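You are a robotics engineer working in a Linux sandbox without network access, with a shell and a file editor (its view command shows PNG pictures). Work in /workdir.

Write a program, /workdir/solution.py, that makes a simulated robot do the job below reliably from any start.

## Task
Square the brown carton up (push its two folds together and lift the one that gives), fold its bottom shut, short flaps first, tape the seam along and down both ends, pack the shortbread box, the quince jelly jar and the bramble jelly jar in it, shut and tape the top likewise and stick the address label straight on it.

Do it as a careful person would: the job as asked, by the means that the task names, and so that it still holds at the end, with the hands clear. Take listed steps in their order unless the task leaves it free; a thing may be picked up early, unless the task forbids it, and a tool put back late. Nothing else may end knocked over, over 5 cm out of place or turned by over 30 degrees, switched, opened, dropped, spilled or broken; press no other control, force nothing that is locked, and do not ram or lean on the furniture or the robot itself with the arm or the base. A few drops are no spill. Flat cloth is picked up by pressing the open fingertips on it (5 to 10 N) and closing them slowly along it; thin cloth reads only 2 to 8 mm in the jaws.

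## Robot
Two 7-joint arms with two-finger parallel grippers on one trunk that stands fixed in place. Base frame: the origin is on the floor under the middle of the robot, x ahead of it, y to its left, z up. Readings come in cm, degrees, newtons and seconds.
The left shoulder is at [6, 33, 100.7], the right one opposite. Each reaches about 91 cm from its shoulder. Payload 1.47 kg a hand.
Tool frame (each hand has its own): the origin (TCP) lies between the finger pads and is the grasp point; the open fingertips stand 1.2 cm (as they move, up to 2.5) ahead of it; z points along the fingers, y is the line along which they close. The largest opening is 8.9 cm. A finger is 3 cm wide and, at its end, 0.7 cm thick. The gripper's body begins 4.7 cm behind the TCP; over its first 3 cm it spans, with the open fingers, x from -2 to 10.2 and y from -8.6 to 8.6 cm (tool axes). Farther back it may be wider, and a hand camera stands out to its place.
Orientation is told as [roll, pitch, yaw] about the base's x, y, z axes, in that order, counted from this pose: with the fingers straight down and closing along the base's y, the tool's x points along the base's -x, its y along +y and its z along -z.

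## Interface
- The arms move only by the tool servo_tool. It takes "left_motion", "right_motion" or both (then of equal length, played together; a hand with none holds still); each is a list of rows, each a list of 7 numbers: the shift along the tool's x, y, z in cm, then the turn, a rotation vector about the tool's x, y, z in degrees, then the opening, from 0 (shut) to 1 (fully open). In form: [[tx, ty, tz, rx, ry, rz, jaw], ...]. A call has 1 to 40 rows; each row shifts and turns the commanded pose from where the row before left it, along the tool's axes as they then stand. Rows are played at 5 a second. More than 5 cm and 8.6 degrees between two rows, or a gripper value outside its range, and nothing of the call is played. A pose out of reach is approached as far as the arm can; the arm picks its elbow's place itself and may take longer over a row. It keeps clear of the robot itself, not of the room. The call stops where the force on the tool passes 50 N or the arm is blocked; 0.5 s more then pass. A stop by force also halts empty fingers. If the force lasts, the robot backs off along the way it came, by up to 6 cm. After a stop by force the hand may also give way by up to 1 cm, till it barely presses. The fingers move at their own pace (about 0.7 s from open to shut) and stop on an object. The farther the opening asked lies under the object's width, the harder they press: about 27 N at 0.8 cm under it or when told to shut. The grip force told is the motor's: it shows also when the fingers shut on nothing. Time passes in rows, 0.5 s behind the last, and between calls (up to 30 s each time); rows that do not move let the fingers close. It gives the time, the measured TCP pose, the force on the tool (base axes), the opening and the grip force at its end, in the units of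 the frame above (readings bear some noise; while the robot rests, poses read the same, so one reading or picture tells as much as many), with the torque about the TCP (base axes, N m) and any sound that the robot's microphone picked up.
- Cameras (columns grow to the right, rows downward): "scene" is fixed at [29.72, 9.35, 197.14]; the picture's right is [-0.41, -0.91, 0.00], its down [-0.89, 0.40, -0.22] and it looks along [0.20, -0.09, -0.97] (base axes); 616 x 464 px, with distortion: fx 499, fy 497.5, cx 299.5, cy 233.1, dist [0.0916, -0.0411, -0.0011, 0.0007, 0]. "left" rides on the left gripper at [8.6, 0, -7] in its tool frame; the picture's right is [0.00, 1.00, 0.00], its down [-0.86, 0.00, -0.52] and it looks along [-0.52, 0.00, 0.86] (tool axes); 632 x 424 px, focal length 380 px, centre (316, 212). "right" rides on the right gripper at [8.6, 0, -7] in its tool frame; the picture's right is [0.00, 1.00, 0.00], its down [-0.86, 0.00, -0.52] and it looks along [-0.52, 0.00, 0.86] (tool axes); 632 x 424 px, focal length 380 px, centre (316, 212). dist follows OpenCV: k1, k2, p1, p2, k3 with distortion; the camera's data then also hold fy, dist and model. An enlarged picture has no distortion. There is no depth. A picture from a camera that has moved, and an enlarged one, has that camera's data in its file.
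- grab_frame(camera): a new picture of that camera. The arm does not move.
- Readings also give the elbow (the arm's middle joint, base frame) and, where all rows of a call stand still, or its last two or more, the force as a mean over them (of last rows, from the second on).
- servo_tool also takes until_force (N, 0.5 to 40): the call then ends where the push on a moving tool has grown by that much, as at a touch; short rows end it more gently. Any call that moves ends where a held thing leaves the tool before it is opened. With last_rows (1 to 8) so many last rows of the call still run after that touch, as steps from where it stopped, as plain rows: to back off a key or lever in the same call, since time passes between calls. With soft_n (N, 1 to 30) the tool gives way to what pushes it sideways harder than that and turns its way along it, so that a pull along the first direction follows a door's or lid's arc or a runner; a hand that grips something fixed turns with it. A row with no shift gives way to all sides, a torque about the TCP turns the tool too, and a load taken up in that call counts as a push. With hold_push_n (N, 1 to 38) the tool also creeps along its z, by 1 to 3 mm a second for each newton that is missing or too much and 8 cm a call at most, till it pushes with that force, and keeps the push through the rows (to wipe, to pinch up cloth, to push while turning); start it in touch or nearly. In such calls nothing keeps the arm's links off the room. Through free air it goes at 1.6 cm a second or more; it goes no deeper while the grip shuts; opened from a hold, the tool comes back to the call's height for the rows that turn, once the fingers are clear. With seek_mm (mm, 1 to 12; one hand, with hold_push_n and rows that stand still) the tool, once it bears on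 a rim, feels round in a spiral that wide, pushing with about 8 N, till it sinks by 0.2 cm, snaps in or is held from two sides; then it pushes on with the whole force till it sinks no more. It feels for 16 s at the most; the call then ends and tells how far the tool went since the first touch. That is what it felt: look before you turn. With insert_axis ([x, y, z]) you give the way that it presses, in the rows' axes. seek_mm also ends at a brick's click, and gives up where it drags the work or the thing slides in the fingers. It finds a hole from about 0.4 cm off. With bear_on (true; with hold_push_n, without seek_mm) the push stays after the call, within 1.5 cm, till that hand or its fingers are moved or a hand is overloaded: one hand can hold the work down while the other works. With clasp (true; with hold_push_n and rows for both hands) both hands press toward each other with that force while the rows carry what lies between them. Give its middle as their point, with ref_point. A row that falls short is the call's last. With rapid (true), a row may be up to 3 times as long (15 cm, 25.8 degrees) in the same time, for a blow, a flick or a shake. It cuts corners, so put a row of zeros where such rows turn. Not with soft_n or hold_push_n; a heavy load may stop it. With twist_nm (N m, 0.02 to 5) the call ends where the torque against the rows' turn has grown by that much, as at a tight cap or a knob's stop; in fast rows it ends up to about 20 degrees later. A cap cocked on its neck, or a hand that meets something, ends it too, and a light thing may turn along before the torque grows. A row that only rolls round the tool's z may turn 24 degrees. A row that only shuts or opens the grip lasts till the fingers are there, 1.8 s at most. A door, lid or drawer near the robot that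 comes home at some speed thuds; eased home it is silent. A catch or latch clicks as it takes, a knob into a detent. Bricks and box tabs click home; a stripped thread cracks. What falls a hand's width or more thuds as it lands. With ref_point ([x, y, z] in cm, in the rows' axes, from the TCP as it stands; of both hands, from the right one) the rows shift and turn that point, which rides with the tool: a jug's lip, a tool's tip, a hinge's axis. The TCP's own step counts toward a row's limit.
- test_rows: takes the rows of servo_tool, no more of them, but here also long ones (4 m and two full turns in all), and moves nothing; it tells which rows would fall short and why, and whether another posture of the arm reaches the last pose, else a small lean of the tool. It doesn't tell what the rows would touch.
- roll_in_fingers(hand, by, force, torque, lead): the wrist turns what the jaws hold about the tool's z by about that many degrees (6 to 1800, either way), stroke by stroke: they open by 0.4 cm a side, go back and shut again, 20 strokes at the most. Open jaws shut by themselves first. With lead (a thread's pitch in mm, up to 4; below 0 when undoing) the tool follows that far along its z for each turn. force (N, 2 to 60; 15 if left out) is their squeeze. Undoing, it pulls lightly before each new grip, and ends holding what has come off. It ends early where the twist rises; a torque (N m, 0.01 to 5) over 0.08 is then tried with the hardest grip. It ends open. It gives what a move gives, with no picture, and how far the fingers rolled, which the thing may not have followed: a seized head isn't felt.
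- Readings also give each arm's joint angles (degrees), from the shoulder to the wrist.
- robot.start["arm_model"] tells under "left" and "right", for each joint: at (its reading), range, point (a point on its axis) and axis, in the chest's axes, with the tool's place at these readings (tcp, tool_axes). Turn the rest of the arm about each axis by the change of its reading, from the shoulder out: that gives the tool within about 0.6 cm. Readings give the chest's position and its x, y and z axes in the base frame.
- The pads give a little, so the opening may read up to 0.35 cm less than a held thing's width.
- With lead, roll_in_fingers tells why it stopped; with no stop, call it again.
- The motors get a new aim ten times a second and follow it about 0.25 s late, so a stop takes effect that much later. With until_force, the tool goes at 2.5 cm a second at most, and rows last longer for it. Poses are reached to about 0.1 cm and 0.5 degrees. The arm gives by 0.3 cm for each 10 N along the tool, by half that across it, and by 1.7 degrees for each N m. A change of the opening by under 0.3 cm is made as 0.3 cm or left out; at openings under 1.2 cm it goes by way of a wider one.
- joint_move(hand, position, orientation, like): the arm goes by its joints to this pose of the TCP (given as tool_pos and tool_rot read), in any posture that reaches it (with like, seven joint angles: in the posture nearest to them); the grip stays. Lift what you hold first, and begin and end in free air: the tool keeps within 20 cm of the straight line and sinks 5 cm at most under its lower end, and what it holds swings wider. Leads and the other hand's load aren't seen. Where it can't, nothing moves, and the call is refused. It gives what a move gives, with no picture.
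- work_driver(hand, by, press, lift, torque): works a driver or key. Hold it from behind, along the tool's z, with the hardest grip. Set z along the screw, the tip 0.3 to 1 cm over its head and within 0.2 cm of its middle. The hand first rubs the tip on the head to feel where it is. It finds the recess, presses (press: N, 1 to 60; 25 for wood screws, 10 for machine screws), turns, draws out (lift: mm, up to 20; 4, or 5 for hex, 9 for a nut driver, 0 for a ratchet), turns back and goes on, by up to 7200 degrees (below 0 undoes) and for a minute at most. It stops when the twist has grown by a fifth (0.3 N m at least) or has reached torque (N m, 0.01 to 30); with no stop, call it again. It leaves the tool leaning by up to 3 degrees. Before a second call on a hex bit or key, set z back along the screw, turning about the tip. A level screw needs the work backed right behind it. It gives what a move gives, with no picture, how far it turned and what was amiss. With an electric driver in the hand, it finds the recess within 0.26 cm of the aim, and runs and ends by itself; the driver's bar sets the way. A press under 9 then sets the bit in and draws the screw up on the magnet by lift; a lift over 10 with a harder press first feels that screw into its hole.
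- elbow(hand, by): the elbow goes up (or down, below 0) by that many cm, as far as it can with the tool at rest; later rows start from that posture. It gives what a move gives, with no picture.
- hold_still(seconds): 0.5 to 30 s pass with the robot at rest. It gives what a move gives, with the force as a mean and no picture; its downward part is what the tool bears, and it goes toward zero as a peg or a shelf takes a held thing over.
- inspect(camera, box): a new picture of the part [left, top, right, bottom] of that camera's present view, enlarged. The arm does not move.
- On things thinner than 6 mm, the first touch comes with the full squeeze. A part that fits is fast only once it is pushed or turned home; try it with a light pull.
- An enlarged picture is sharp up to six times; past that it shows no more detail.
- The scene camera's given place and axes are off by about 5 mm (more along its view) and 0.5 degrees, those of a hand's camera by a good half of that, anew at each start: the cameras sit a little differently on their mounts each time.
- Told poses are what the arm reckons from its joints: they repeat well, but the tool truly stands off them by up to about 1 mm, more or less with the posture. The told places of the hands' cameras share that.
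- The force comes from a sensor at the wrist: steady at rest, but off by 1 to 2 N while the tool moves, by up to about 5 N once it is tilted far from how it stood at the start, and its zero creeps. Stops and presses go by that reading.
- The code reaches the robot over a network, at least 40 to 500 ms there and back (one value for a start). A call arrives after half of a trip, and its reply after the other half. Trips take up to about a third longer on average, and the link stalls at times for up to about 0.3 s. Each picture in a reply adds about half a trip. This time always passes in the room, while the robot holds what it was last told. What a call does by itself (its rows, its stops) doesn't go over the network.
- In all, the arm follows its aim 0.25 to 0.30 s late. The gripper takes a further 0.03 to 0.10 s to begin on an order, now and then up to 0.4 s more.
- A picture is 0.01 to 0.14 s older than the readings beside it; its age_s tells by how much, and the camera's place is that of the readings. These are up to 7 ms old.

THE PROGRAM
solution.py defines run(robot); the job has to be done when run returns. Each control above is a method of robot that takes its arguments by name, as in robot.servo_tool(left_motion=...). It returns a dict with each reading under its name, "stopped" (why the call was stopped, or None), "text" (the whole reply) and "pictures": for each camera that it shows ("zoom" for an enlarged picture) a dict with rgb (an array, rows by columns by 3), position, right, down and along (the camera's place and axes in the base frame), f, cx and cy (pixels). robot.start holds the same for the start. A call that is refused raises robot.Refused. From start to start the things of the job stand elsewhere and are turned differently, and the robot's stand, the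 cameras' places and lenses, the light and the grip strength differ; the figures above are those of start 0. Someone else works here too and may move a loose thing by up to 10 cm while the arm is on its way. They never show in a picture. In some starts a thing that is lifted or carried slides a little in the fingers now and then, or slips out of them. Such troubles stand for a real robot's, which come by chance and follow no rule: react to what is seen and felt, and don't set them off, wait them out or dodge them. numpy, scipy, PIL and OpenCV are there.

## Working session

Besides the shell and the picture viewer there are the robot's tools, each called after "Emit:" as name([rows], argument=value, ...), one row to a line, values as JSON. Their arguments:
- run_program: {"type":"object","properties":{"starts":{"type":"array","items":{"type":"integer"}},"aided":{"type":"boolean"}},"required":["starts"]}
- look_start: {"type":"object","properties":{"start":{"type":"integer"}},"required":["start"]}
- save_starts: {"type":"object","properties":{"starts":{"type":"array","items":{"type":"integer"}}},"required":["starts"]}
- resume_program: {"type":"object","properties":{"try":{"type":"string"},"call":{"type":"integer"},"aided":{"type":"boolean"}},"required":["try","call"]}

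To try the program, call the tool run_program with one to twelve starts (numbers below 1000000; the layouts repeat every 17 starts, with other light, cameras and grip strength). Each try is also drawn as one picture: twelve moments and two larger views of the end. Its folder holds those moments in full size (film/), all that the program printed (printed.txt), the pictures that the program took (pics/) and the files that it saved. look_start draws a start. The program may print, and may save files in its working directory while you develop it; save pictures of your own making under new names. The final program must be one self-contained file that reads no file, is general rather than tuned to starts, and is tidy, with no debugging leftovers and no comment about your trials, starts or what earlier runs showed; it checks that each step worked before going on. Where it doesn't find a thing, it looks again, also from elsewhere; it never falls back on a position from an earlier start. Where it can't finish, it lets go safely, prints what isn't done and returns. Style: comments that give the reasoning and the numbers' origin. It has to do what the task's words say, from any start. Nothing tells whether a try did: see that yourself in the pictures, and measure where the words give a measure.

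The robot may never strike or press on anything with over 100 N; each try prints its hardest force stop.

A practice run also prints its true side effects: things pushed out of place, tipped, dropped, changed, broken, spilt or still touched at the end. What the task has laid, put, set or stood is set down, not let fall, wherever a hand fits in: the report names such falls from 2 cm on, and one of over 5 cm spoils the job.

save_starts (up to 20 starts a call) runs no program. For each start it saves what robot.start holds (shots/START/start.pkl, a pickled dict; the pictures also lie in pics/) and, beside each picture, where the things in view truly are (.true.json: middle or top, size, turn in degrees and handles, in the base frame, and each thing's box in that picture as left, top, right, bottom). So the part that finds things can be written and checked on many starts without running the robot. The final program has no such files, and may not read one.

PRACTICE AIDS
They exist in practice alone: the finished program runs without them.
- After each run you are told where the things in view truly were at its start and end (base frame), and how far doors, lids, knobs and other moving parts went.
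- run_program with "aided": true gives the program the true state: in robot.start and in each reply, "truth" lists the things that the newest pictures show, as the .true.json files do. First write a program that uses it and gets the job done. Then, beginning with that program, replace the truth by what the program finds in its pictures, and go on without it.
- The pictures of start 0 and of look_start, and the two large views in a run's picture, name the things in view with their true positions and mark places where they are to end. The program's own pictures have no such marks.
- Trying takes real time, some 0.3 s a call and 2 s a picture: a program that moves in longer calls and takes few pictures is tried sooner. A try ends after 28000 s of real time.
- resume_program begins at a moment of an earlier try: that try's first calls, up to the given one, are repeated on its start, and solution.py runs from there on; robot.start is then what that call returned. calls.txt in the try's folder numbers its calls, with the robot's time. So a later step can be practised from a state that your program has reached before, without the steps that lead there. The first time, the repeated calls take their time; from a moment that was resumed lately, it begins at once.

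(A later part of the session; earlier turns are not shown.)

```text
start 243: the program ran to its end; ended at 1693 s after 682 calls; force stops 0; side effects: none; picture: runs/129_start243/film.png
truly, at the start (base frame, cm): shortbread box middle [69.1, 5.6, 76.2], turned -119.0 degrees; brown carton inside top [62.4, -14.9, 80.3], turned -130.0 degrees; quince jelly jar middle [58.1, 1.5, 77.0], turned -50.0 degrees; bramble jelly jar middle [57.8, 17.1, 77.0], turned -154.0 degrees; address label middle [65.4, -68.9, 81.5], turned -94.0 degrees; brown carton right bottom flap middle [49.2, -25.4, 74.4], turned to -0.0 degrees (shut 90.0, open 0.0); brown carton back bottom flap middle [51.8, -21.7, 75.0], turned to 0.0 degrees (shut 90.0, open 0.0); brown carton right wall middle [54.7, -30.1, 74.4], turned to 2.0 degrees (shut 90.0, open 0.0); brown carton back wall middle [57.7, -26.6, 75.0], turned to 178.0 degrees (shut 90.0, open 0.0); brown carton back top flap middle [63.5, -31.6, 75.0], turned to 0.0 degrees (shut 90.0, open 0.0); brown carton front bottom flap middle [59.5, -12.6, 74.2], turned to 0.0 degrees (shut 90.0, open 0.0); brown carton left bottom flap middle [62.8, -9.4, 74.8], turned to 0.0 degrees (shut 90.0, open 0.0); brown carton front top flap middle [71.2, -22.4, 74.2], turned to 0.0 degrees (shut 90.0, open 0.0); brown carton left wall middle [68.3, -14.0, 74.8], turned to 2.0 degrees (shut 90.0, open 0.0); brown carton left top flap middle [73.8, -18.7, 74.8], turned to 0.0 degrees (shut 90.0, open 0.0); red tape gun middle [71.9, -53.8, 76.9], turned 5.0 degrees
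truly, at the end (base frame, cm): brown carton middle [67.9, -5.0, 78.7], turned -90.0 degrees; address label middle [58.8, -5.2, 83.5], turned 0.0 degrees; brown carton right top flap middle [61.8, -12.6, 82.9], turned to 89.7 degrees (shut 90.0, open 0.0); brown carton right wall middle [61.8, -15.7, 78.7], turned to 89.8 degrees (shut 90.0, open 0.0); brown carton back top flap middle [58.6, -5.0, 83.3], turned to 90.1 degrees (shut 90.0, open 0.0); brown carton front top flap middle [64.9, -5.0, 83.3], turned to 90.1 degrees (shut 90.0, open 0.0); brown carton left top flap middle [61.7, 2.6, 82.9], turned to 89.7 degrees (shut 90.0, open 0.0); brown carton back wall middle [55.6, -5.0, 78.7], turned to 90.2 degrees (shut 90.0, open 0.0); brown carton left wall middle [61.7, 5.7, 78.7], turned to 89.8 degrees (shut 90.0, open 0.0); red tape gun middle [72.0, -53.9, 76.9], turned 5.0 degrees
truly, parts that move: brown carton right bottom flap turns from 90 (shut) to 0 (open) degrees: -0 at the start, -0 to 114.1 on the way, 89.6 at the end; brown carton back bottom flap turns from 90 (shut) to 0 (open) degrees: 0 at the start, 0 to 91.6 on the way, 90 at the end; brown carton right wall turns from 90 (shut) to 0 (open) degrees: 2 at the start, 2 to 90.8 on the way, 89.8 at the end; brown carton back wall turns from 90 (shut) to 0 (open) degrees: 178 at the start, 45 to 178 on the way, 90.2 at the end; brown carton back top flap turns from 90 (shut) to 0 (open) degrees: 0 at the start, -4.7 to 90.5 on the way, 90.1 at the end; brown carton front bottom flap turns from 90 (shut) to 0 (open) degrees: 0 at the start, 0 to 90.5 on the way, 90 at the end; brown carton left bottom flap turns from 90 (shut) to 0 (open) degrees: 0 at the start, 0 to 113.9 on the way, 89.6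 at the end; brown carton front top flap turns from 90 (shut) to 0 (open) degrees: 0 at the start, -0.3 to 91.8 on the way, 90.1 at the end
The carton is packed, taped and labelled.

start 244: the program ran to its end; ended at 1547 s after 651 calls; force stops 0; side effects: none; picture: runs/129_start244/film.png
truly, at the start (base frame, cm): brown carton middle [66.4, 1.6, 74.2], turned -69.0 degrees; shortbread box middle [75.1, 32.3, 76.2], turned -120.0 degrees; brown carton inside top [62.7, 0.2, 80.3], turned -69.0 degrees; quince jelly jar middle [60.0, 21.8, 77.0], turned -177.0 degrees; bramble jelly jar middle [70.8, 19.6, 77.0], turned 42.0 degrees; address label middle [70.4, -46.1, 81.5], turned -116.0 degrees; brown carton back bottom flap middle [63.5, -12.3, 75.0], turned to 0.0 degrees (shut 90.0, open 0.0); brown carton front bottom flap middle [59.2, -1.1, 74.2], turned to 0.0 degrees (shut 90.0, open 0.0); brown carton right bottom flap middle [65.5, -16.4, 74.4], turned to -0.0 degrees (shut 90.0, open 0.0); brown carton left bottom flap middle [58.0, 3.2, 74.8], turned to 0.0 degrees (shut 90.0, open 0.0); brown carton back wall middle [70.6, -9.6, 75.0], turned to 178.0 degrees (shut 90.0, open 0.0); brown carton left wall middle [64.8, 5.8, 74.8], turned to 2.0 degrees (shut 90.0, open 0.0); red tape gun middle [71.9, -28.8, 76.9], turned 5.0 degrees; brown carton back top flap middle [77.8, -6.9, 75.0], turned to 0.0 degrees (shut 90.0, open 0.0); brown carton front top flap middle [73.5, 4.3, 74.2], turned to 0.0 degrees (shut 90.0, open 0.0); brown carton left top flap middle [71.6, 8.4, 74.8], turned to 0.0 degrees (shut 90.0, open 0.0)
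truly, at the end (base frame, cm): brown carton middle [67.8, -0.5, 78.7], turned -90.0 degrees; address label middle [58.7, -0.9, 83.5], turned 0.0 degrees; brown carton right top flap middle [61.6, -8.1, 82.9], turned to 89.6 degrees (shut 90.0, open 0.0); brown carton left top flap middle [61.7, 7.1, 82.9], turned to 89.6 degrees (shut 90.0, open 0.0); brown carton right wall middle [61.5, -11.2, 78.7], turned to 89.7 degrees (shut 90.0, open 0.0); brown carton left wall middle [61.7, 10.2, 78.7], turned to 89.7 degrees (shut 90.0, open 0.0); red tape gun middle [72.5, -28.6, 76.9], turned 6.0 degrees; label stand middle [72.9, -47.3, 77.7], turned -116.0 degrees; brown carton back top flap middle [58.5, -0.5, 83.3], turned to 90.0 degrees (shut 90.0, open 0.0); brown carton front top flap middle [64.7, -0.5, 83.3], turned to 90.0 degrees (shut 90.0, open 0.0); brown carton back wall middle [55.4, -0.4, 78.7], turned to 90.3 degrees (shut 90.0, open 0.0)
truly, parts that move: brown carton back bottom flap turns from 90 (shut) to 0 (open) degrees: 0 at the start, 0 to 91.7 on the way, 90 at the end; brown carton front bottom flap turns from 90 (shut) to 0 (open) degrees: 0 at the start, 0 to 90.5 on the way, 90 at the end; brown carton right bottom flap turns from 90 (shut) to 0 (open) degrees: -0 at the start, -0 to 114.4 on the way, 89.6 at the end; brown carton left bottom flap turns from 90 (shut) to 0 (open) degrees: 0 at the start, 0 to 114.1 on the way, 89.6 at the end; brown carton back wall turns from 90 (shut) to 0 (open) degrees: 178 at the start, 45 to 178 on the way, 90.3 at the end; brown carton left wall turns from 90 (shut) to 0 (open) degrees: 2 at the start, 2 to 135 on the way, 89.7 at the end; brown carton back top flap turns from 90 (shut) to 0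 (open) degrees: 0 at the start, -6.9 to 90.5 on the way, 90 at the end; brown carton front top flap turns from 90 (shut) to 0 (open) degrees: 0 at the start, 0 to 91.9 on the way, 90 at the end
The carton is packed, taped and labelled.

start 245: the program ran to its end; ended at 1391 s after 647 calls; force stops 0; side effects: none; picture: runs/129_start245/film.png
truly, at the start (base frame, cm): brown carton middle [61.8, 20.3, 74.2], turned -75.0 degrees; shortbread box middle [75.4, 40.4, 76.2], turned -26.0 degrees; brown carton inside top [58.0, 19.3, 80.3], turned -75.0 degrees; quince jelly jar middle [62.7, 39.0, 77.0], turned -6.0 degrees; bramble jelly jar middle [57.9, 55.7, 77.0], turned -175.0 degrees; address label middle [66.7, -32.0, 81.5], turned -125.0 degrees; brown carton back bottom flap middle [57.5, 6.8, 75.0], turned to 0.0 degrees (shut 90.0, open 0.0); brown carton back wall middle [64.9, 8.8, 75.0], turned to 178.0 degrees (shut 90.0, open 0.0); brown carton left bottom flap middle [53.6, 22.8, 74.8], turned to 0.0 degrees (shut 90.0, open 0.0); brown carton front bottom flap middle [54.4, 18.4, 74.2], turned to 0.0 degrees (shut 90.0, open 0.0); red tape gun middle [71.9, -13.8, 76.9], turned 5.0 degrees; brown carton left wall middle [60.6, 24.7, 74.8], turned to 2.0 degrees (shut 90.0, open 0.0); brown carton back top flap middle [72.3, 10.8, 75.0], turned to 0.0 degrees (shut 90.0, open 0.0); brown carton left top flap middle [67.6, 26.6, 74.8], turned to 0.0 degrees (shut 90.0, open 0.0); label stand middle [68.9, -33.5, 77.7], turned -125.0 degrees
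truly, at the end (base frame, cm): brown carton middle [67.7, 14.6, 78.7], turned -90.0 degrees; address label middle [58.6, 14.4, 83.5], turned 0.0 degrees; brown carton left top flap middle [61.5, 22.2, 82.9], turned to 89.7 degrees (shut 90.0, open 0.0); brown carton back top flap middle [58.4, 14.6, 83.3], turned to 90.1 degrees (shut 90.0, open 0.0); brown carton left wall middle [61.5, 25.3, 78.7], turned to 89.7 degrees (shut 90.0, open 0.0); brown carton front top flap middle [64.6, 14.6, 83.3], turned to 90.1 degrees (shut 90.0, open 0.0); brown carton back wall middle [55.3, 14.6, 78.7], turned to 90.3 degrees (shut 90.0, open 0.0); label stand middle [68.9, -33.5, 77.7], turned -125.0 degrees; brown carton right top flap middle [61.5, 7.0, 82.9], turned to 89.7 degrees (shut 90.0, open 0.0); brown carton right wall middle [61.5, 3.9, 78.7], turned to 89.7 degrees (shut 90.0, open 0.0); red tape gun middle [71.9, -13.8, 76.9], turned 5.0 degrees
truly, parts that move: brown carton back bottom flap turns from 90 (shut) to 0 (open) degrees: 0 at the start, 0 to 91.3 on the way, 90 at the end; brown carton back wall turns from 90 (shut) to 0 (open) degrees: 178 at the start, 45 to 178 on the way, 90.3 at the end; brown carton left bottom flap turns from 90 (shut) to 0 (open) degrees: 0 at the start, 0 to 114.5 on the way, 89.6 at the end; brown carton front bottom flap turns from 90 (shut) to 0 (open) degrees: 0 at the start, 0 to 90.5 on the way, 90 at the end; brown carton left wall turns from 90 (shut) to 0 (open) degrees: 2 at the start, 2 to 135 on the way, 89.7 at the end; brown carton back top flap turns from 90 (shut) to 0 (open) degrees: 0 at the start, -2.5 to 90.4 on the way, 90.1 at the end; brown carton left top flap turns from 90 (shut) to 0 (open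) degrees: 0 at the start, -2.7 to 114.5 on the way, 89.7 at the end; brown carton front top flap turns from 90 (shut) to 0 (open) degrees: 0 at the start, -1.4 to 91.9 on the way, 90.1 at the end
The carton is packed, taped and labelled.

start 246: the program ran to its end; ended at 1526 s after 738 calls; force stops 0; side effects: none; picture: runs/129_start246/film.png
truly, at the start (base frame, cm): brown carton middle [61.6, 8.4, 74.2], turned -78.0 degrees; shortbread box middle [76.1, 34.0, 76.2], turned -95.0 degrees; brown carton inside top [57.7, 7.6, 80.3], turned -78.0 degrees; quince jelly jar middle [65.2, 43.5, 77.0], turned 23.0 degrees; bramble jelly jar middle [59.6, 25.1, 77.0], turned 85.0 degrees; address label middle [60.8, -39.8, 81.5], turned -83.0 degrees; brown carton left wall middle [60.6, 12.8, 74.8], turned to 2.0 degrees (shut 90.0, open 0.0); brown carton left top flap middle [67.7, 14.4, 74.8], turned to 0.0 degrees (shut 90.0, open 0.0); brown carton left bottom flap middle [53.5, 11.3, 74.8], turned to 0.0 degrees (shut 90.0, open 0.0); brown carton back bottom flap middle [56.7, -4.9, 75.0], turned to 0.0 degrees (shut 90.0, open 0.0); brown carton front top flap middle [69.0, 10.1, 74.2], turned to 0.0 degrees (shut 90.0, open 0.0); brown carton front bottom flap middle [54.1, 6.8, 74.2], turned to 0.0 degrees (shut 90.0, open 0.0); brown carton back wall middle [64.1, -3.3, 75.0], turned to 178.0 degrees (shut 90.0, open 0.0); brown carton back top flap middle [71.6, -1.6, 75.0], turned to 0.0 degrees (shut 90.0, open 0.0); red tape gun middle [71.9, -23.8, 76.9], turned 5.0 degrees
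truly, at the end (base frame, cm): brown carton middle [68.0, 4.4, 78.7], turned -90.0 degrees; address label middle [58.8, 4.2, 83.5], turned -1.0 degrees; brown carton left top flap middle [61.8, 12.1, 82.9], turned to 89.7 degrees (shut 90.0, open 0.0); label stand middle [63.5, -39.5, 77.7], turned -83.0 degrees; brown carton left wall middle [61.8, 15.1, 78.7], turned to 89.7 degrees (shut 90.0, open 0.0); brown carton back top flap middle [58.7, 4.4, 83.3], turned to 90.1 degrees (shut 90.0, open 0.0); red tape gun middle [72.5, -23.8, 76.9], turned 5.0 degrees; brown carton front top flap middle [64.9, 4.4, 83.3], turned to 90.1 degrees (shut 90.0, open 0.0); brown carton right top flap middle [61.7, -3.2, 82.9], turned to 89.7 degrees (shut 90.0, open 0.0); brown carton right wall middle [61.7, -6.2, 78.7], turned to 89.7 degrees (shut 90.0, open 0.0); brown carton back wall middle [55.6, 4.4, 78.7], turned to 90.3 degrees (shut 90.0, open 0.0)
truly, parts that move: brown carton left wall turns from 90 (shut) to 0 (open) degrees: 2 at the start, 2 to 135 on the way, 89.7 at the end; brown carton left top flap turns from 90 (shut) to 0 (open) degrees: 0 at the start, -2.4 to 114.4 on the way, 89.7 at the end; brown carton left bottom flap turns from 90 (shut) to 0 (open) degrees: 0 at the start, 0 to 114.2 on the way, 89.6 at the end; brown carton back bottom flap turns from 90 (shut) to 0 (open) degrees: 0 at the start, 0 to 91.8 on the way, 90 at the end; brown carton front top flap turns from 90 (shut) to 0 (open) degrees: 0 at the start, 0 to 91.9 on the way, 90.1 at the end; brown carton front bottom flap turns from 90 (shut) to 0 (open) degrees: 0 at the start, 0 to 90.5 on the way, 90 at the end; brown carton back wall turns from 90 (shut) to 0 (open) degrees: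 178 at the start, 45 to 178 on the way, 90.3 at the end; brown carton back top flap turns from 90 (shut) to 0 (open) degrees: 0 at the start, -6.1 to 90.5 on the way, 90.1 at the end
The carton is packed, taped and labelled.

start 247: the program ran to its end; ended at 1400 s after 639 calls; force stops 0; side effects: none; picture: runs/129_start247/film.png
truly, at the start (base frame, cm): brown carton middle [63.1, 8.6, 74.2], turned -84.0 degrees; shortbread box middle [75.5, 30.1, 76.2], turned -141.0 degrees; brown carton inside top [59.2, 8.2, 80.3], turned -84.0 degrees; quince jelly jar middle [63.8, 24.5, 77.0], turned -90.0 degrees; bramble jelly jar middle [60.6, 37.9, 77.0], turned -154.0 degrees; address label middle [65.4, -40.3, 81.5], turned -126.0 degrees; brown carton back bottom flap middle [56.8, -4.1, 75.0], turned to 0.0 degrees (shut 90.0, open 0.0); brown carton front bottom flap middle [55.5, 7.8, 74.2], turned to 0.0 degrees (shut 90.0, open 0.0); brown carton back wall middle [64.4, -3.3, 75.0], turned to 178.0 degrees (shut 90.0, open 0.0); brown carton left bottom flap middle [55.5, 12.4, 74.8], turned to 0.0 degrees (shut 90.0, open 0.0); brown carton left wall middle [62.7, 13.1, 74.8], turned to 2.0 degrees (shut 90.0, open 0.0); brown carton back top flap middle [72.0, -2.5, 75.0], turned to 0.0 degrees (shut 90.0, open 0.0); brown carton front top flap middle [70.7, 9.4, 74.2], turned to 0.0 degrees (shut 90.0, open 0.0); brown carton left top flap middle [69.9, 13.8, 74.8], turned to 0.0 degrees (shut 90.0, open 0.0); red tape gun middle [71.9, -23.8, 76.9], turned 5.0 degrees
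truly, at the end (base frame, cm): brown carton middle [67.7, 4.6, 78.7], turned -90.0 degrees; address label middle [58.7, 4.0, 83.5], turned 0.0 degrees; brown carton left top flap middle [61.6, 12.2, 82.9], turned to 89.7 degrees (shut 90.0, open 0.0); brown carton left wall middle [61.6, 15.3, 78.7], turned to 89.7 degrees (shut 90.0, open 0.0); label stand middle [67.6, -41.9, 77.7], turned -126.0 degrees; brown carton back top flap middle [58.4, 4.6, 83.3], turned to 90.1 degrees (shut 90.0, open 0.0); red tape gun middle [71.9, -23.8, 76.9], turned 4.0 degrees; brown carton front top flap middle [64.7, 4.6, 83.3], turned to 90.1 degrees (shut 90.0, open 0.0); brown carton right top flap middle [61.6, -3.0, 82.9], turned to 89.8 degrees (shut 90.0, open 0.0); brown carton right wall middle [61.6, -6.1, 78.7], turned to 89.7 degrees (shut 90.0, open 0.0); brown carton back wall middle [55.4, 4.6, 78.7], turned to 90.3 degrees (shut 90.0, open 0.0)
truly, parts that move: brown carton back bottom flap turns from 90 (shut) to 0 (open) degrees: 0 at the start, 0 to 91.7 on the way, 90 at the end; brown carton front bottom flap turns from 90 (shut) to 0 (open) degrees: 0 at the start, 0 to 90.5 on the way, 90 at the end; brown carton back wall turns from 90 (shut) to 0 (open) degrees: 178 at the start, 45 to 178 on the way, 90.3 at the end; brown carton left bottom flap turns from 90 (shut) to 0 (open) degrees: 0 at the start, 0 to 114.4 on the way, 89.6 at the end; brown carton left wall turns from 90 (shut) to 0 (open) degrees: 2 at the start, 2 to 135 on the way, 89.7 at the end; brown carton back top flap turns from 90 (shut) to 0 (open) degrees: 0 at the start, -5.9 to 90.5 on the way, 90.1 at the end; brown carton front top flap turns from 90 (shut) to 0 (open) degrees: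 0 at the start, -0.3 to 91.8 on the way, 90.1 at the end; brown carton left top flap turns from 90 (shut) to 0 (open) degrees: 0 at the start, -1.7 to 114.7 on the way, 89.7 at the end
The carton is packed, taped and labelled.
```

```bash
cd /workdir; ls runs | tail -15; ls runs/129_start237 runs/129_start237/film; ls runs/129_start237/pics | wc -l; cat runs/129_start237/printed.txt; cat runs/129_start246/printed.txt; cat dev/mont.py; wc solution.py
```

```text
126_start235
127_start214
128_start235
129_start236
129_start237
129_start238
129_start239
129_start240
129_start241
129_start242
129_start243
129_start244
129_start245
129_start246
129_start247
runs/129_start237:
calls.txt
film
film.png
pics
printed.txt
solution.py

runs/129_start237/film:
00_0s.png
01_55s.png
02_91s.png
03_159s.png
04_259s.png
05_424s.png
06_588s.png
07_823s.png
08_1019s.png
09_1272s.png
10_1490s.png
11_1754s.png
226
The carton is packed, taped and labelled.
The carton is packed, taped and labelled.
import sys
from PIL import Image, ImageDraw
def mont(files, out, cols=2, scale=1.0):
    ims=[Image.open(f).convert('RGB') for f in files]
    ims=[i.resize((int(i.width*scale),int(i.height*scale)),Image.LANCZOS) for i in ims]
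    w=max(i.width for i in ims); h=max(i.height for i in ims)
    W=Image.new('RGB',(w*cols,h*((len(ims)+cols-1)//cols)))
    for k,(i,f) in enumerate(zip(ims,files)):
        ImageDraw.Draw(i).text((3,3),f.split('/')[-1],fill=(255,255,0))
        W.paste(i,((k%cols)*w,(k//cols)*h))
    W.save(out)
if __name__=='__main__':
    mont(sys.argv[3:], '/workdir/tmp/m.png', int(sys.argv[1]), float(sys.argv[2]))
  2111  14533 111761 solution.py
```

View /workdir/runs/129_start237/film.png

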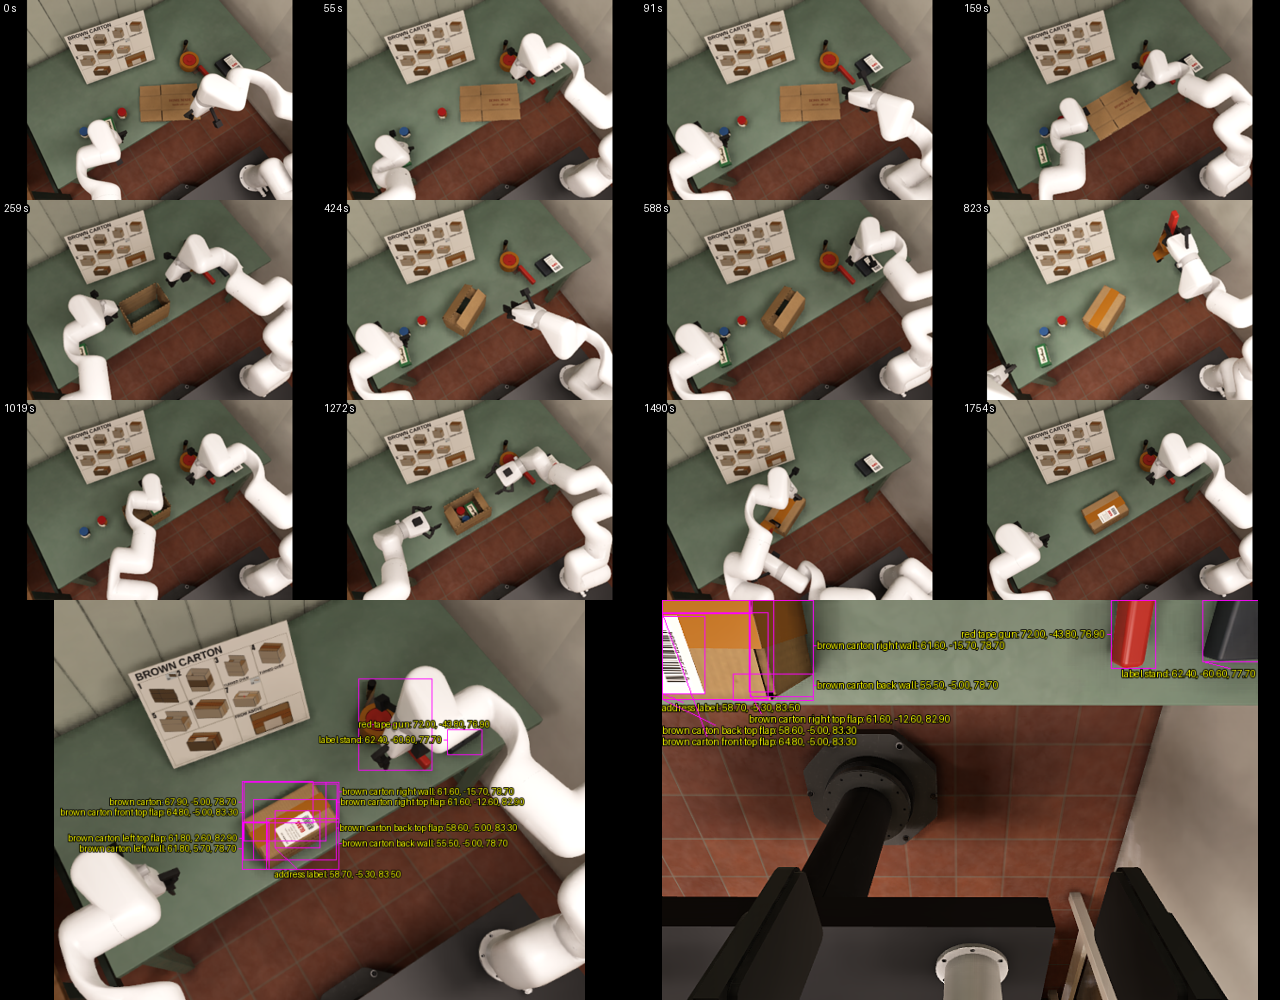

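View /workdir/runs/129_start246/film.png

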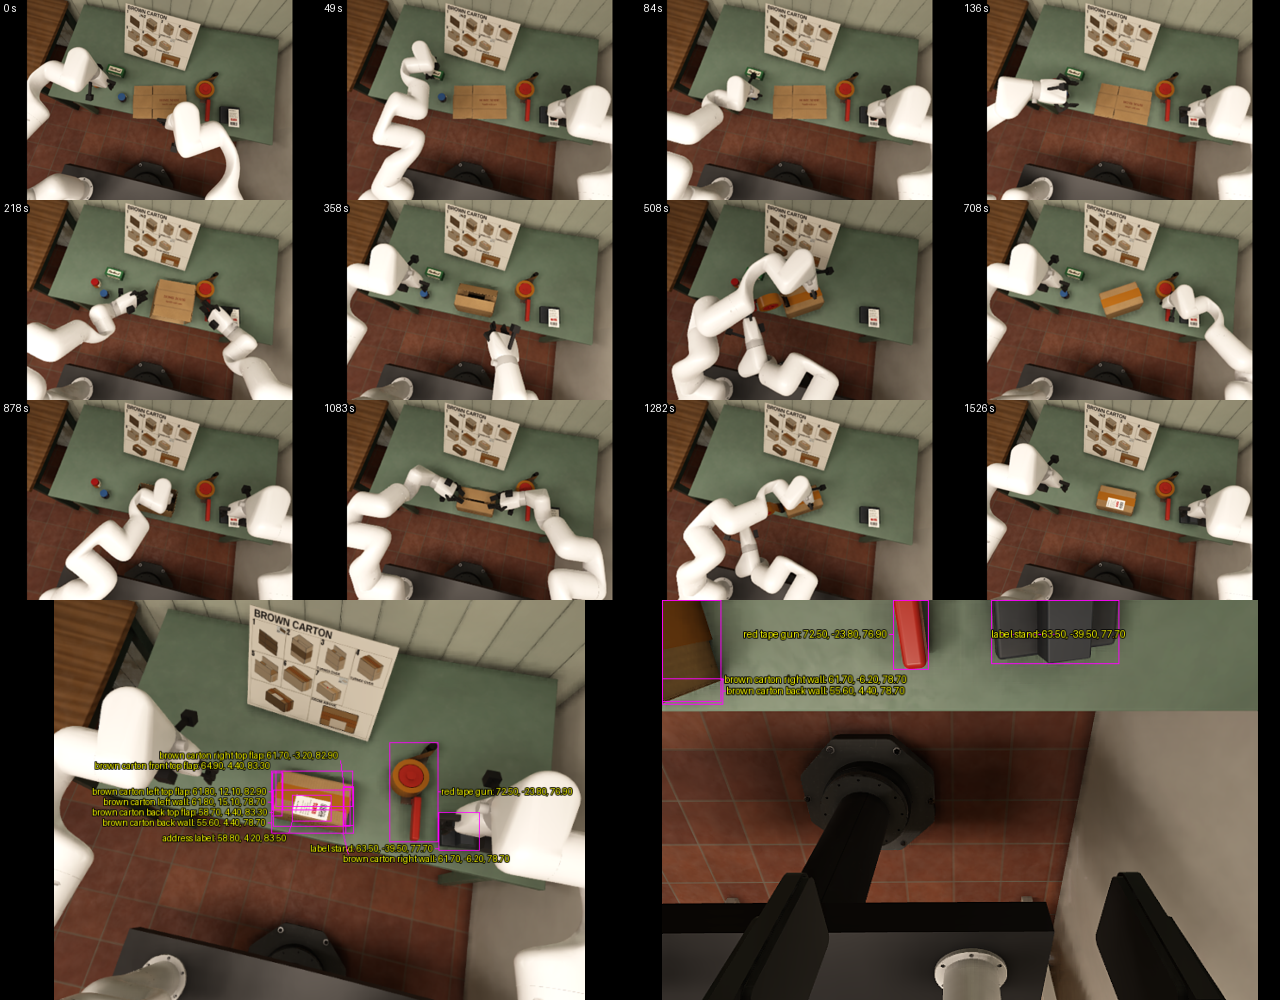

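```bash
cd /workdir; for s in 236 237 246; do echo $s; ls runs/129_start$s/pics | grep png | tr '\n' ' '; echo; done; head -20 runs/129_start237/calls.txt; cmp solution.py runs/129_start237/solution.py && echo same
```

```text
236
000_left.png 000_right.png 000_scene.png 005_left.png 009_right.png 013_left.png 027_left.png 042_left.png 047_left.png 060_left.png 063_left.png 068_right.png 087_left.png 092_right.png 096_left.png 100_right.png 103_left.png 107_right.png 132_left.png 137_right.png 150_left.png 155_right.png 166_left.png 170_right.png 199_left.png 204_right.png 207_left.png 211_right.png 223_left.png 228_right.png 231_right.png 235_right.png 238_right.png 249_right.png 309_right.png 312_left.png 315_right.png 327_left.png 331_right.png 334_left.png 337_right.png 350_left.png 354_right.png 366_left.png 370_right.png 373_left.png 379_left.png 381_left.png 400_left.png 403_left.png 406_left.png 409_right.png 414_left.png 427_left.png 430_left.png 433_left.png 436_right.png 441_left.png 454_left.png 457_left.png 460_right.png 470_left.png 474_right.png 501_left.png 505_right.png 509_right.png 512_left.png 515_right.png 527_left.png 531_right.png 534_right.png 538_right.png 540_right.png 552_right.png 607_right.png 611_left.png 614_right.png 625_left.png 629_right.png 632_left.png 635_right.png 638_left.png 642_right.png 653_left.png 711_left.png 715_right.png 718_left.png 721_right.png 
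237
000_left.png 000_right.png 000_scene.png 005_left.png 009_right.png 013_left.png 027_left.png 039_left.png 046_left.png 058_left.png 062_left.png 067_right.png 087_left.png 091_right.png 095_left.png 099_right.png 103_left.png 106_right.png 132_left.png 137_right.png 150_left.png 155_right.png 166_left.png 170_right.png 199_left.png 204_right.png 207_left.png 211_right.png 223_left.png 228_right.png 231_right.png 235_right.png 238_right.png 250_right.png 259_right.png 261_right.png 264_right.png 268_right.png 284_right.png 286_right.png 289_right.png 294_right.png 296_right.png 305_right.png 309_left.png 312_right.png 324_left.png 328_right.png 331_left.png 334_right.png 346_left.png 350_right.png 353_right.png 358_right.png 360_right.png 371_right.png 429_right.png 432_left.png 435_right.png 447_left.png 451_right.png 454_left.png 457_right.png 469_left.png 473_right.png 485_left.png 489_right.png 492_left.png 495_left.png 519_left.png 522_left.png 525_right.png 530_left.png 547_left.png 550_left.png 553_left.png 556_right.png 561_left.png 574_left.png 577_left.png 580_left.png 583_right.png 588_left.png 601_left.png 604_left.png 607_right.png 616_left.png 620_right.png 648_left.png 652_right.png 656_right.png 659_left.png 662_right.png 673_left.png 677_right.png 680_right.png 685_right.png 687_right.png 699_right.png 753_right.png 756_left.png 759_right.png 771_left.png 775_right.png 778_left.png 781_right.png 784_left.png 787_right.png 799_left.png 853_left.png 857_right.png 861_left.png 864_right.png 
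246
000_left.png 000_right.png 000_scene.png 005_left.png 009_right.png 013_left.png 027_left.png 039_left.png 045_left.png 060_left.png 062_left.png 075_left.png 079_left.png 084_right.png 102_left.png 107_right.png 111_left.png 114_right.png 118_left.png 121_right.png 147_left.png 152_right.png 165_left.png 169_right.png 181_left.png 185_right.png 215_left.png 220_right.png 223_left.png 227_right.png 239_left.png 243_right.png 247_right.png 251_right.png 253_right.png 265_right.png 324_right.png 327_right.png 330_right.png 333_right.png 336_right.png 340_right.png 359_right.png 361_right.png 377_right.png 379_right.png 382_right.png 386_right.png 388_right.png 397_right.png 400_left.png 403_right.png 415_left.png 419_right.png 422_left.png 425_right.png 437_left.png 441_right.png 453_left.png 457_right.png 460_left.png 465_left.png 478_left.png 481_left.png 484_left.png 487_right.png 492_left.png 505_left.png 508_left.png 511_left.png 514_right.png 519_left.png 532_left.png 535_left.png 538_right.png 547_left.png 552_right.png 580_left.png 584_right.png 587_right.png 590_left.png 593_right.png 605_left.png 609_right.png 612_right.png 616_right.png 618_right.png 631_right.png 687_right.png 690_left.png 693_right.png 705_left.png 709_right.png 712_left.png 715_right.png 718_left.png 721_right.png 733_left.png 791_left.png 795_right.png 798_left.png 801_right.png 
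1 3.6 s joint_move
2 7.8 s joint_move
3 9.5 s joint_move
4 9.7 s grab_frame
5 11.6 s joint_move
6 13.4 s joint_move
7 13.5 s grab_frame
8 15.4 s joint_move
9 20.2 s joint_move
10 20.3 s grab_frame
11 22.2 s joint_move
12 23.4 s joint_move
13 25.0 s servo_tool
14 26.6 s servo_tool
15 30.4 s servo_tool
16 32.1 s servo_tool
17 33.4 s joint_move
18 34.3 s servo_tool
19 35.8 s joint_move
20 37.2 s servo_tool
same
```

```bash
cd /workdir; P=runs/129_start237/pics; python dev/mont.py 4 0.5 $P/238_right.png $P/250_right.png $P/259_right.png $P/261_right.png $P/264_right.png $P/268_right.png $P/284_right.png $P/286_right.png $P/289_right.png $P/294_right.png $P/296_right.png $P/305_right.png $P/309_left.png $P/353_right.png $P/371_right.png $P/429_right.png; cp tmp/m.png tmp/m237.png; P=runs/129_start246/pics; python dev/mont.py 4 0.5 $P/253_right.png $P/265_right.png $P/324_right.png $P/327_right.png $P/330_right.png $P/333_right.png $P/336_right.png $P/340_right.png $P/359_right.png $P/361_right.png $P/377_right.png $P/379_right.png $P/382_right.png $P/386_right.png $P/388_right.png $P/397_right.png; cp tmp/m.png tmp/m246.png; sed -n 225,300p runs/129_start237/calls.txt | tr '\n' ';'
```

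```text
225 499.2 s joint_move;226 501.3 s joint_move;227 501.5 s grab_frame;228 503.7 s joint_move;229 513.7 s joint_move;230 515.3 s servo_tool;231 520.0 s servo_tool;232 521.4 s servo_tool;233 526.7 s servo_tool;234 529.3 s servo_tool;235 530.4 s servo_tool;236 531.9 s servo_tool;237 533.1 s servo_tool;238 535.2 s servo_tool;239 537.0 s servo_tool;240 538.8 s joint_move;241 540.0 s servo_tool;242 540.2 s grab_frame;243 541.7 s joint_move;244 541.8 s grab_frame;245 546.2 s joint_move;246 550.1 s joint_move;247 550.2 s grab_frame;248 552.1 s servo_tool;249 555.6 s servo_tool;250 557.0 s servo_tool;251 557.1 s grab_frame;252 565.3 s servo_tool;253 565.4 s grab_frame;254 573.8 s servo_tool;255 575.8 s servo_tool;256 577.0 s servo_tool;257 579.7 s servo_tool;258 583.7 s joint_move;259 587.6 s joint_move;260 589.9 s servo_tool;261 590.0 s grab_frame;262 594.3 s joint_move;263 596.3 s joint_move;264 597.8 s servo_tool;265 597.9 s grab_frame;266 600.2 s joint_move;267 602.3 s joint_move;268 602.4 s grab_frame;269 604.7 s joint_move;270 611.2 s servo_tool;271 615.9 s servo_tool;272 617.1 s servo_tool;273 619.2 s servo_tool;274 620.5 s servo_tool;275 622.5 s servo_tool;276 624.9 s joint_move;277 626.9 s joint_move;278 628.3 s servo_tool;279 628.4 s grab_frame;280 631.4 s joint_move;281 633.4 s joint_move;282 634.9 s servo_tool;283 635.0 s grab_frame;284 637.2 s joint_move;285 642.7 s joint_move;286 642.8 s grab_frame;287 645.5 s joint_move;288 647.8 s joint_move;289 647.9 s grab_frame;290 650.5 s joint_move;291 666.5 s servo_tool;292 671.2 s servo_tool;293 672.5 s servo_tool;294 674.6 s servo_tool;295 675.9 s servo_tool;296 677.9 s servo_tool;297 680.0 s joint_move;298 682.3 s joint_move;299 683.7 s servo_tool;300 683.9 s grab_frame;
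```

View /workdir/tmp/m237.png

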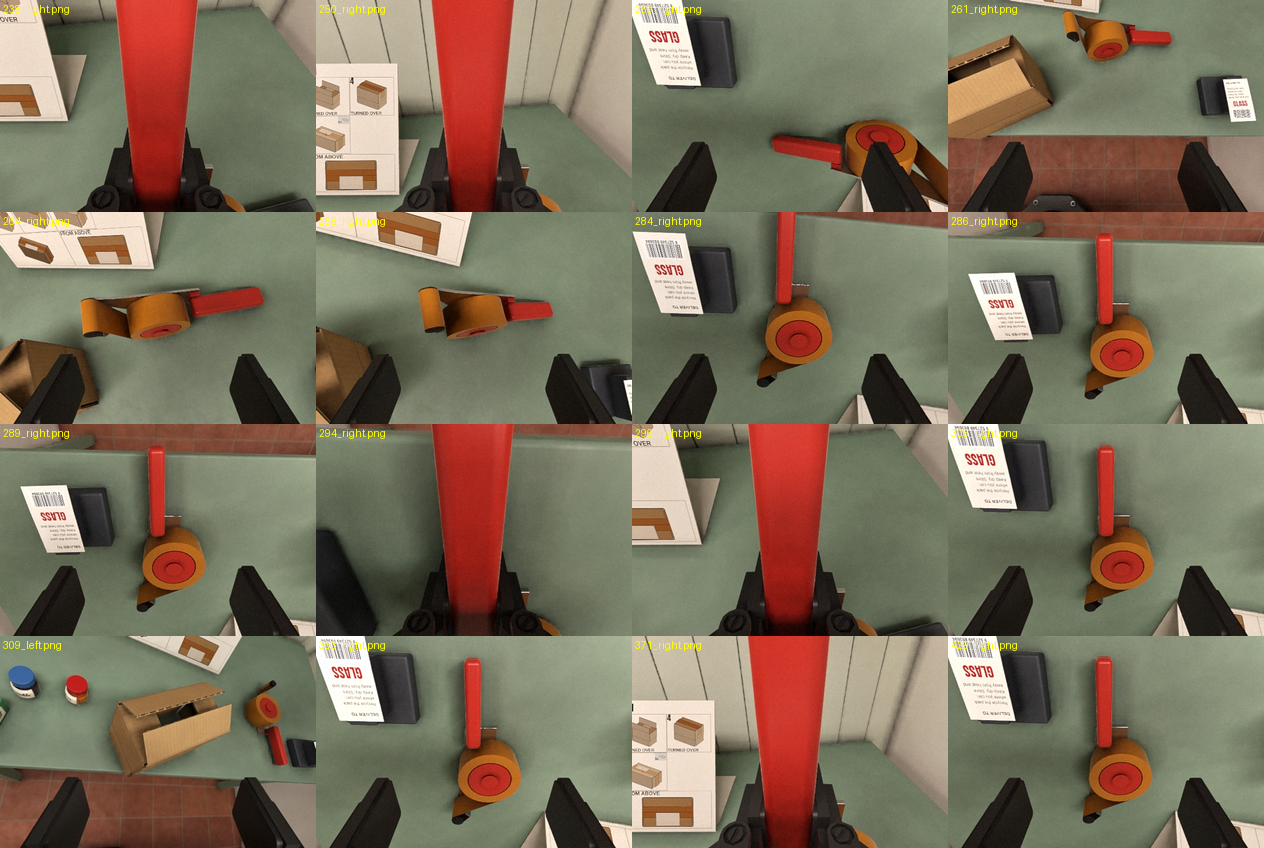

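View /workdir/tmp/m246.png

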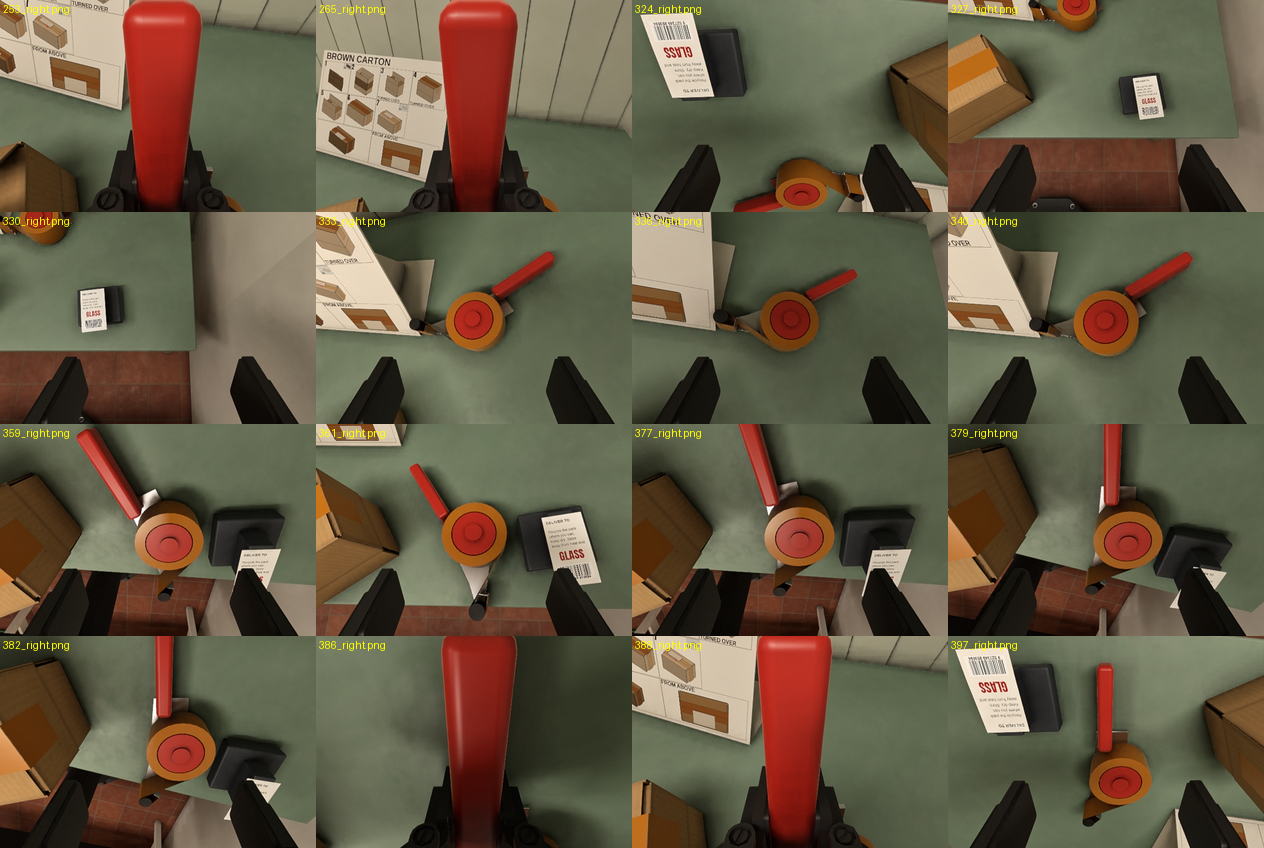

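```bash
cd /workdir; P=runs/129_start237/pics; python dev/mont.py 4 0.5 $P/492_left.png $P/495_left.png $P/519_left.png $P/522_left.png $P/525_right.png $P/530_left.png $P/547_left.png $P/550_left.png $P/553_left.png $P/556_right.png $P/561_left.png $P/574_left.png $P/577_left.png $P/583_right.png $P/601_left.png $P/607_right.png; cp tmp/m.png tmp/m237.png
L=""; R=""; for s in $(seq 236 247); do L="$L $(ls runs/129_start$s/pics/*_left.png | tail -2 | head -1)"; R="$R $(ls runs/129_start$s/pics/*_right.png | tail -2 | head -1)"; done; python dev/mont.py 4 0.6 $L; cp tmp/m.png tmp/mL.png; python dev/mont.py 4 0.6 $R; cp tmp/m.png tmp/mR.png; for s in $(seq 236 247); do echo $s $(wc -l < runs/129_start$s/calls.txt) $(ls runs/129_start$s/pics/*.png | wc -l) $(tail -1 runs/129_start$s/calls.txt); done
```

```text
236 660 88 660 1634.1 s joint_move
237 801 113 801 1754.3 s joint_move
238 637 85 637 1509.8 s joint_move
239 671 92 671 1491.7 s joint_move
240 658 90 658 1409.1 s joint_move
241 644 87 644 1517.7 s joint_move
242 644 87 644 1515.6 s joint_move
243 682 93 682 1692.7 s joint_move
244 651 87 651 1547.2 s joint_move
245 647 86 647 1391.1 s joint_move
246 737 102 737 1526.2 s joint_move
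247 639 87 639 1399.7 s joint_move
```

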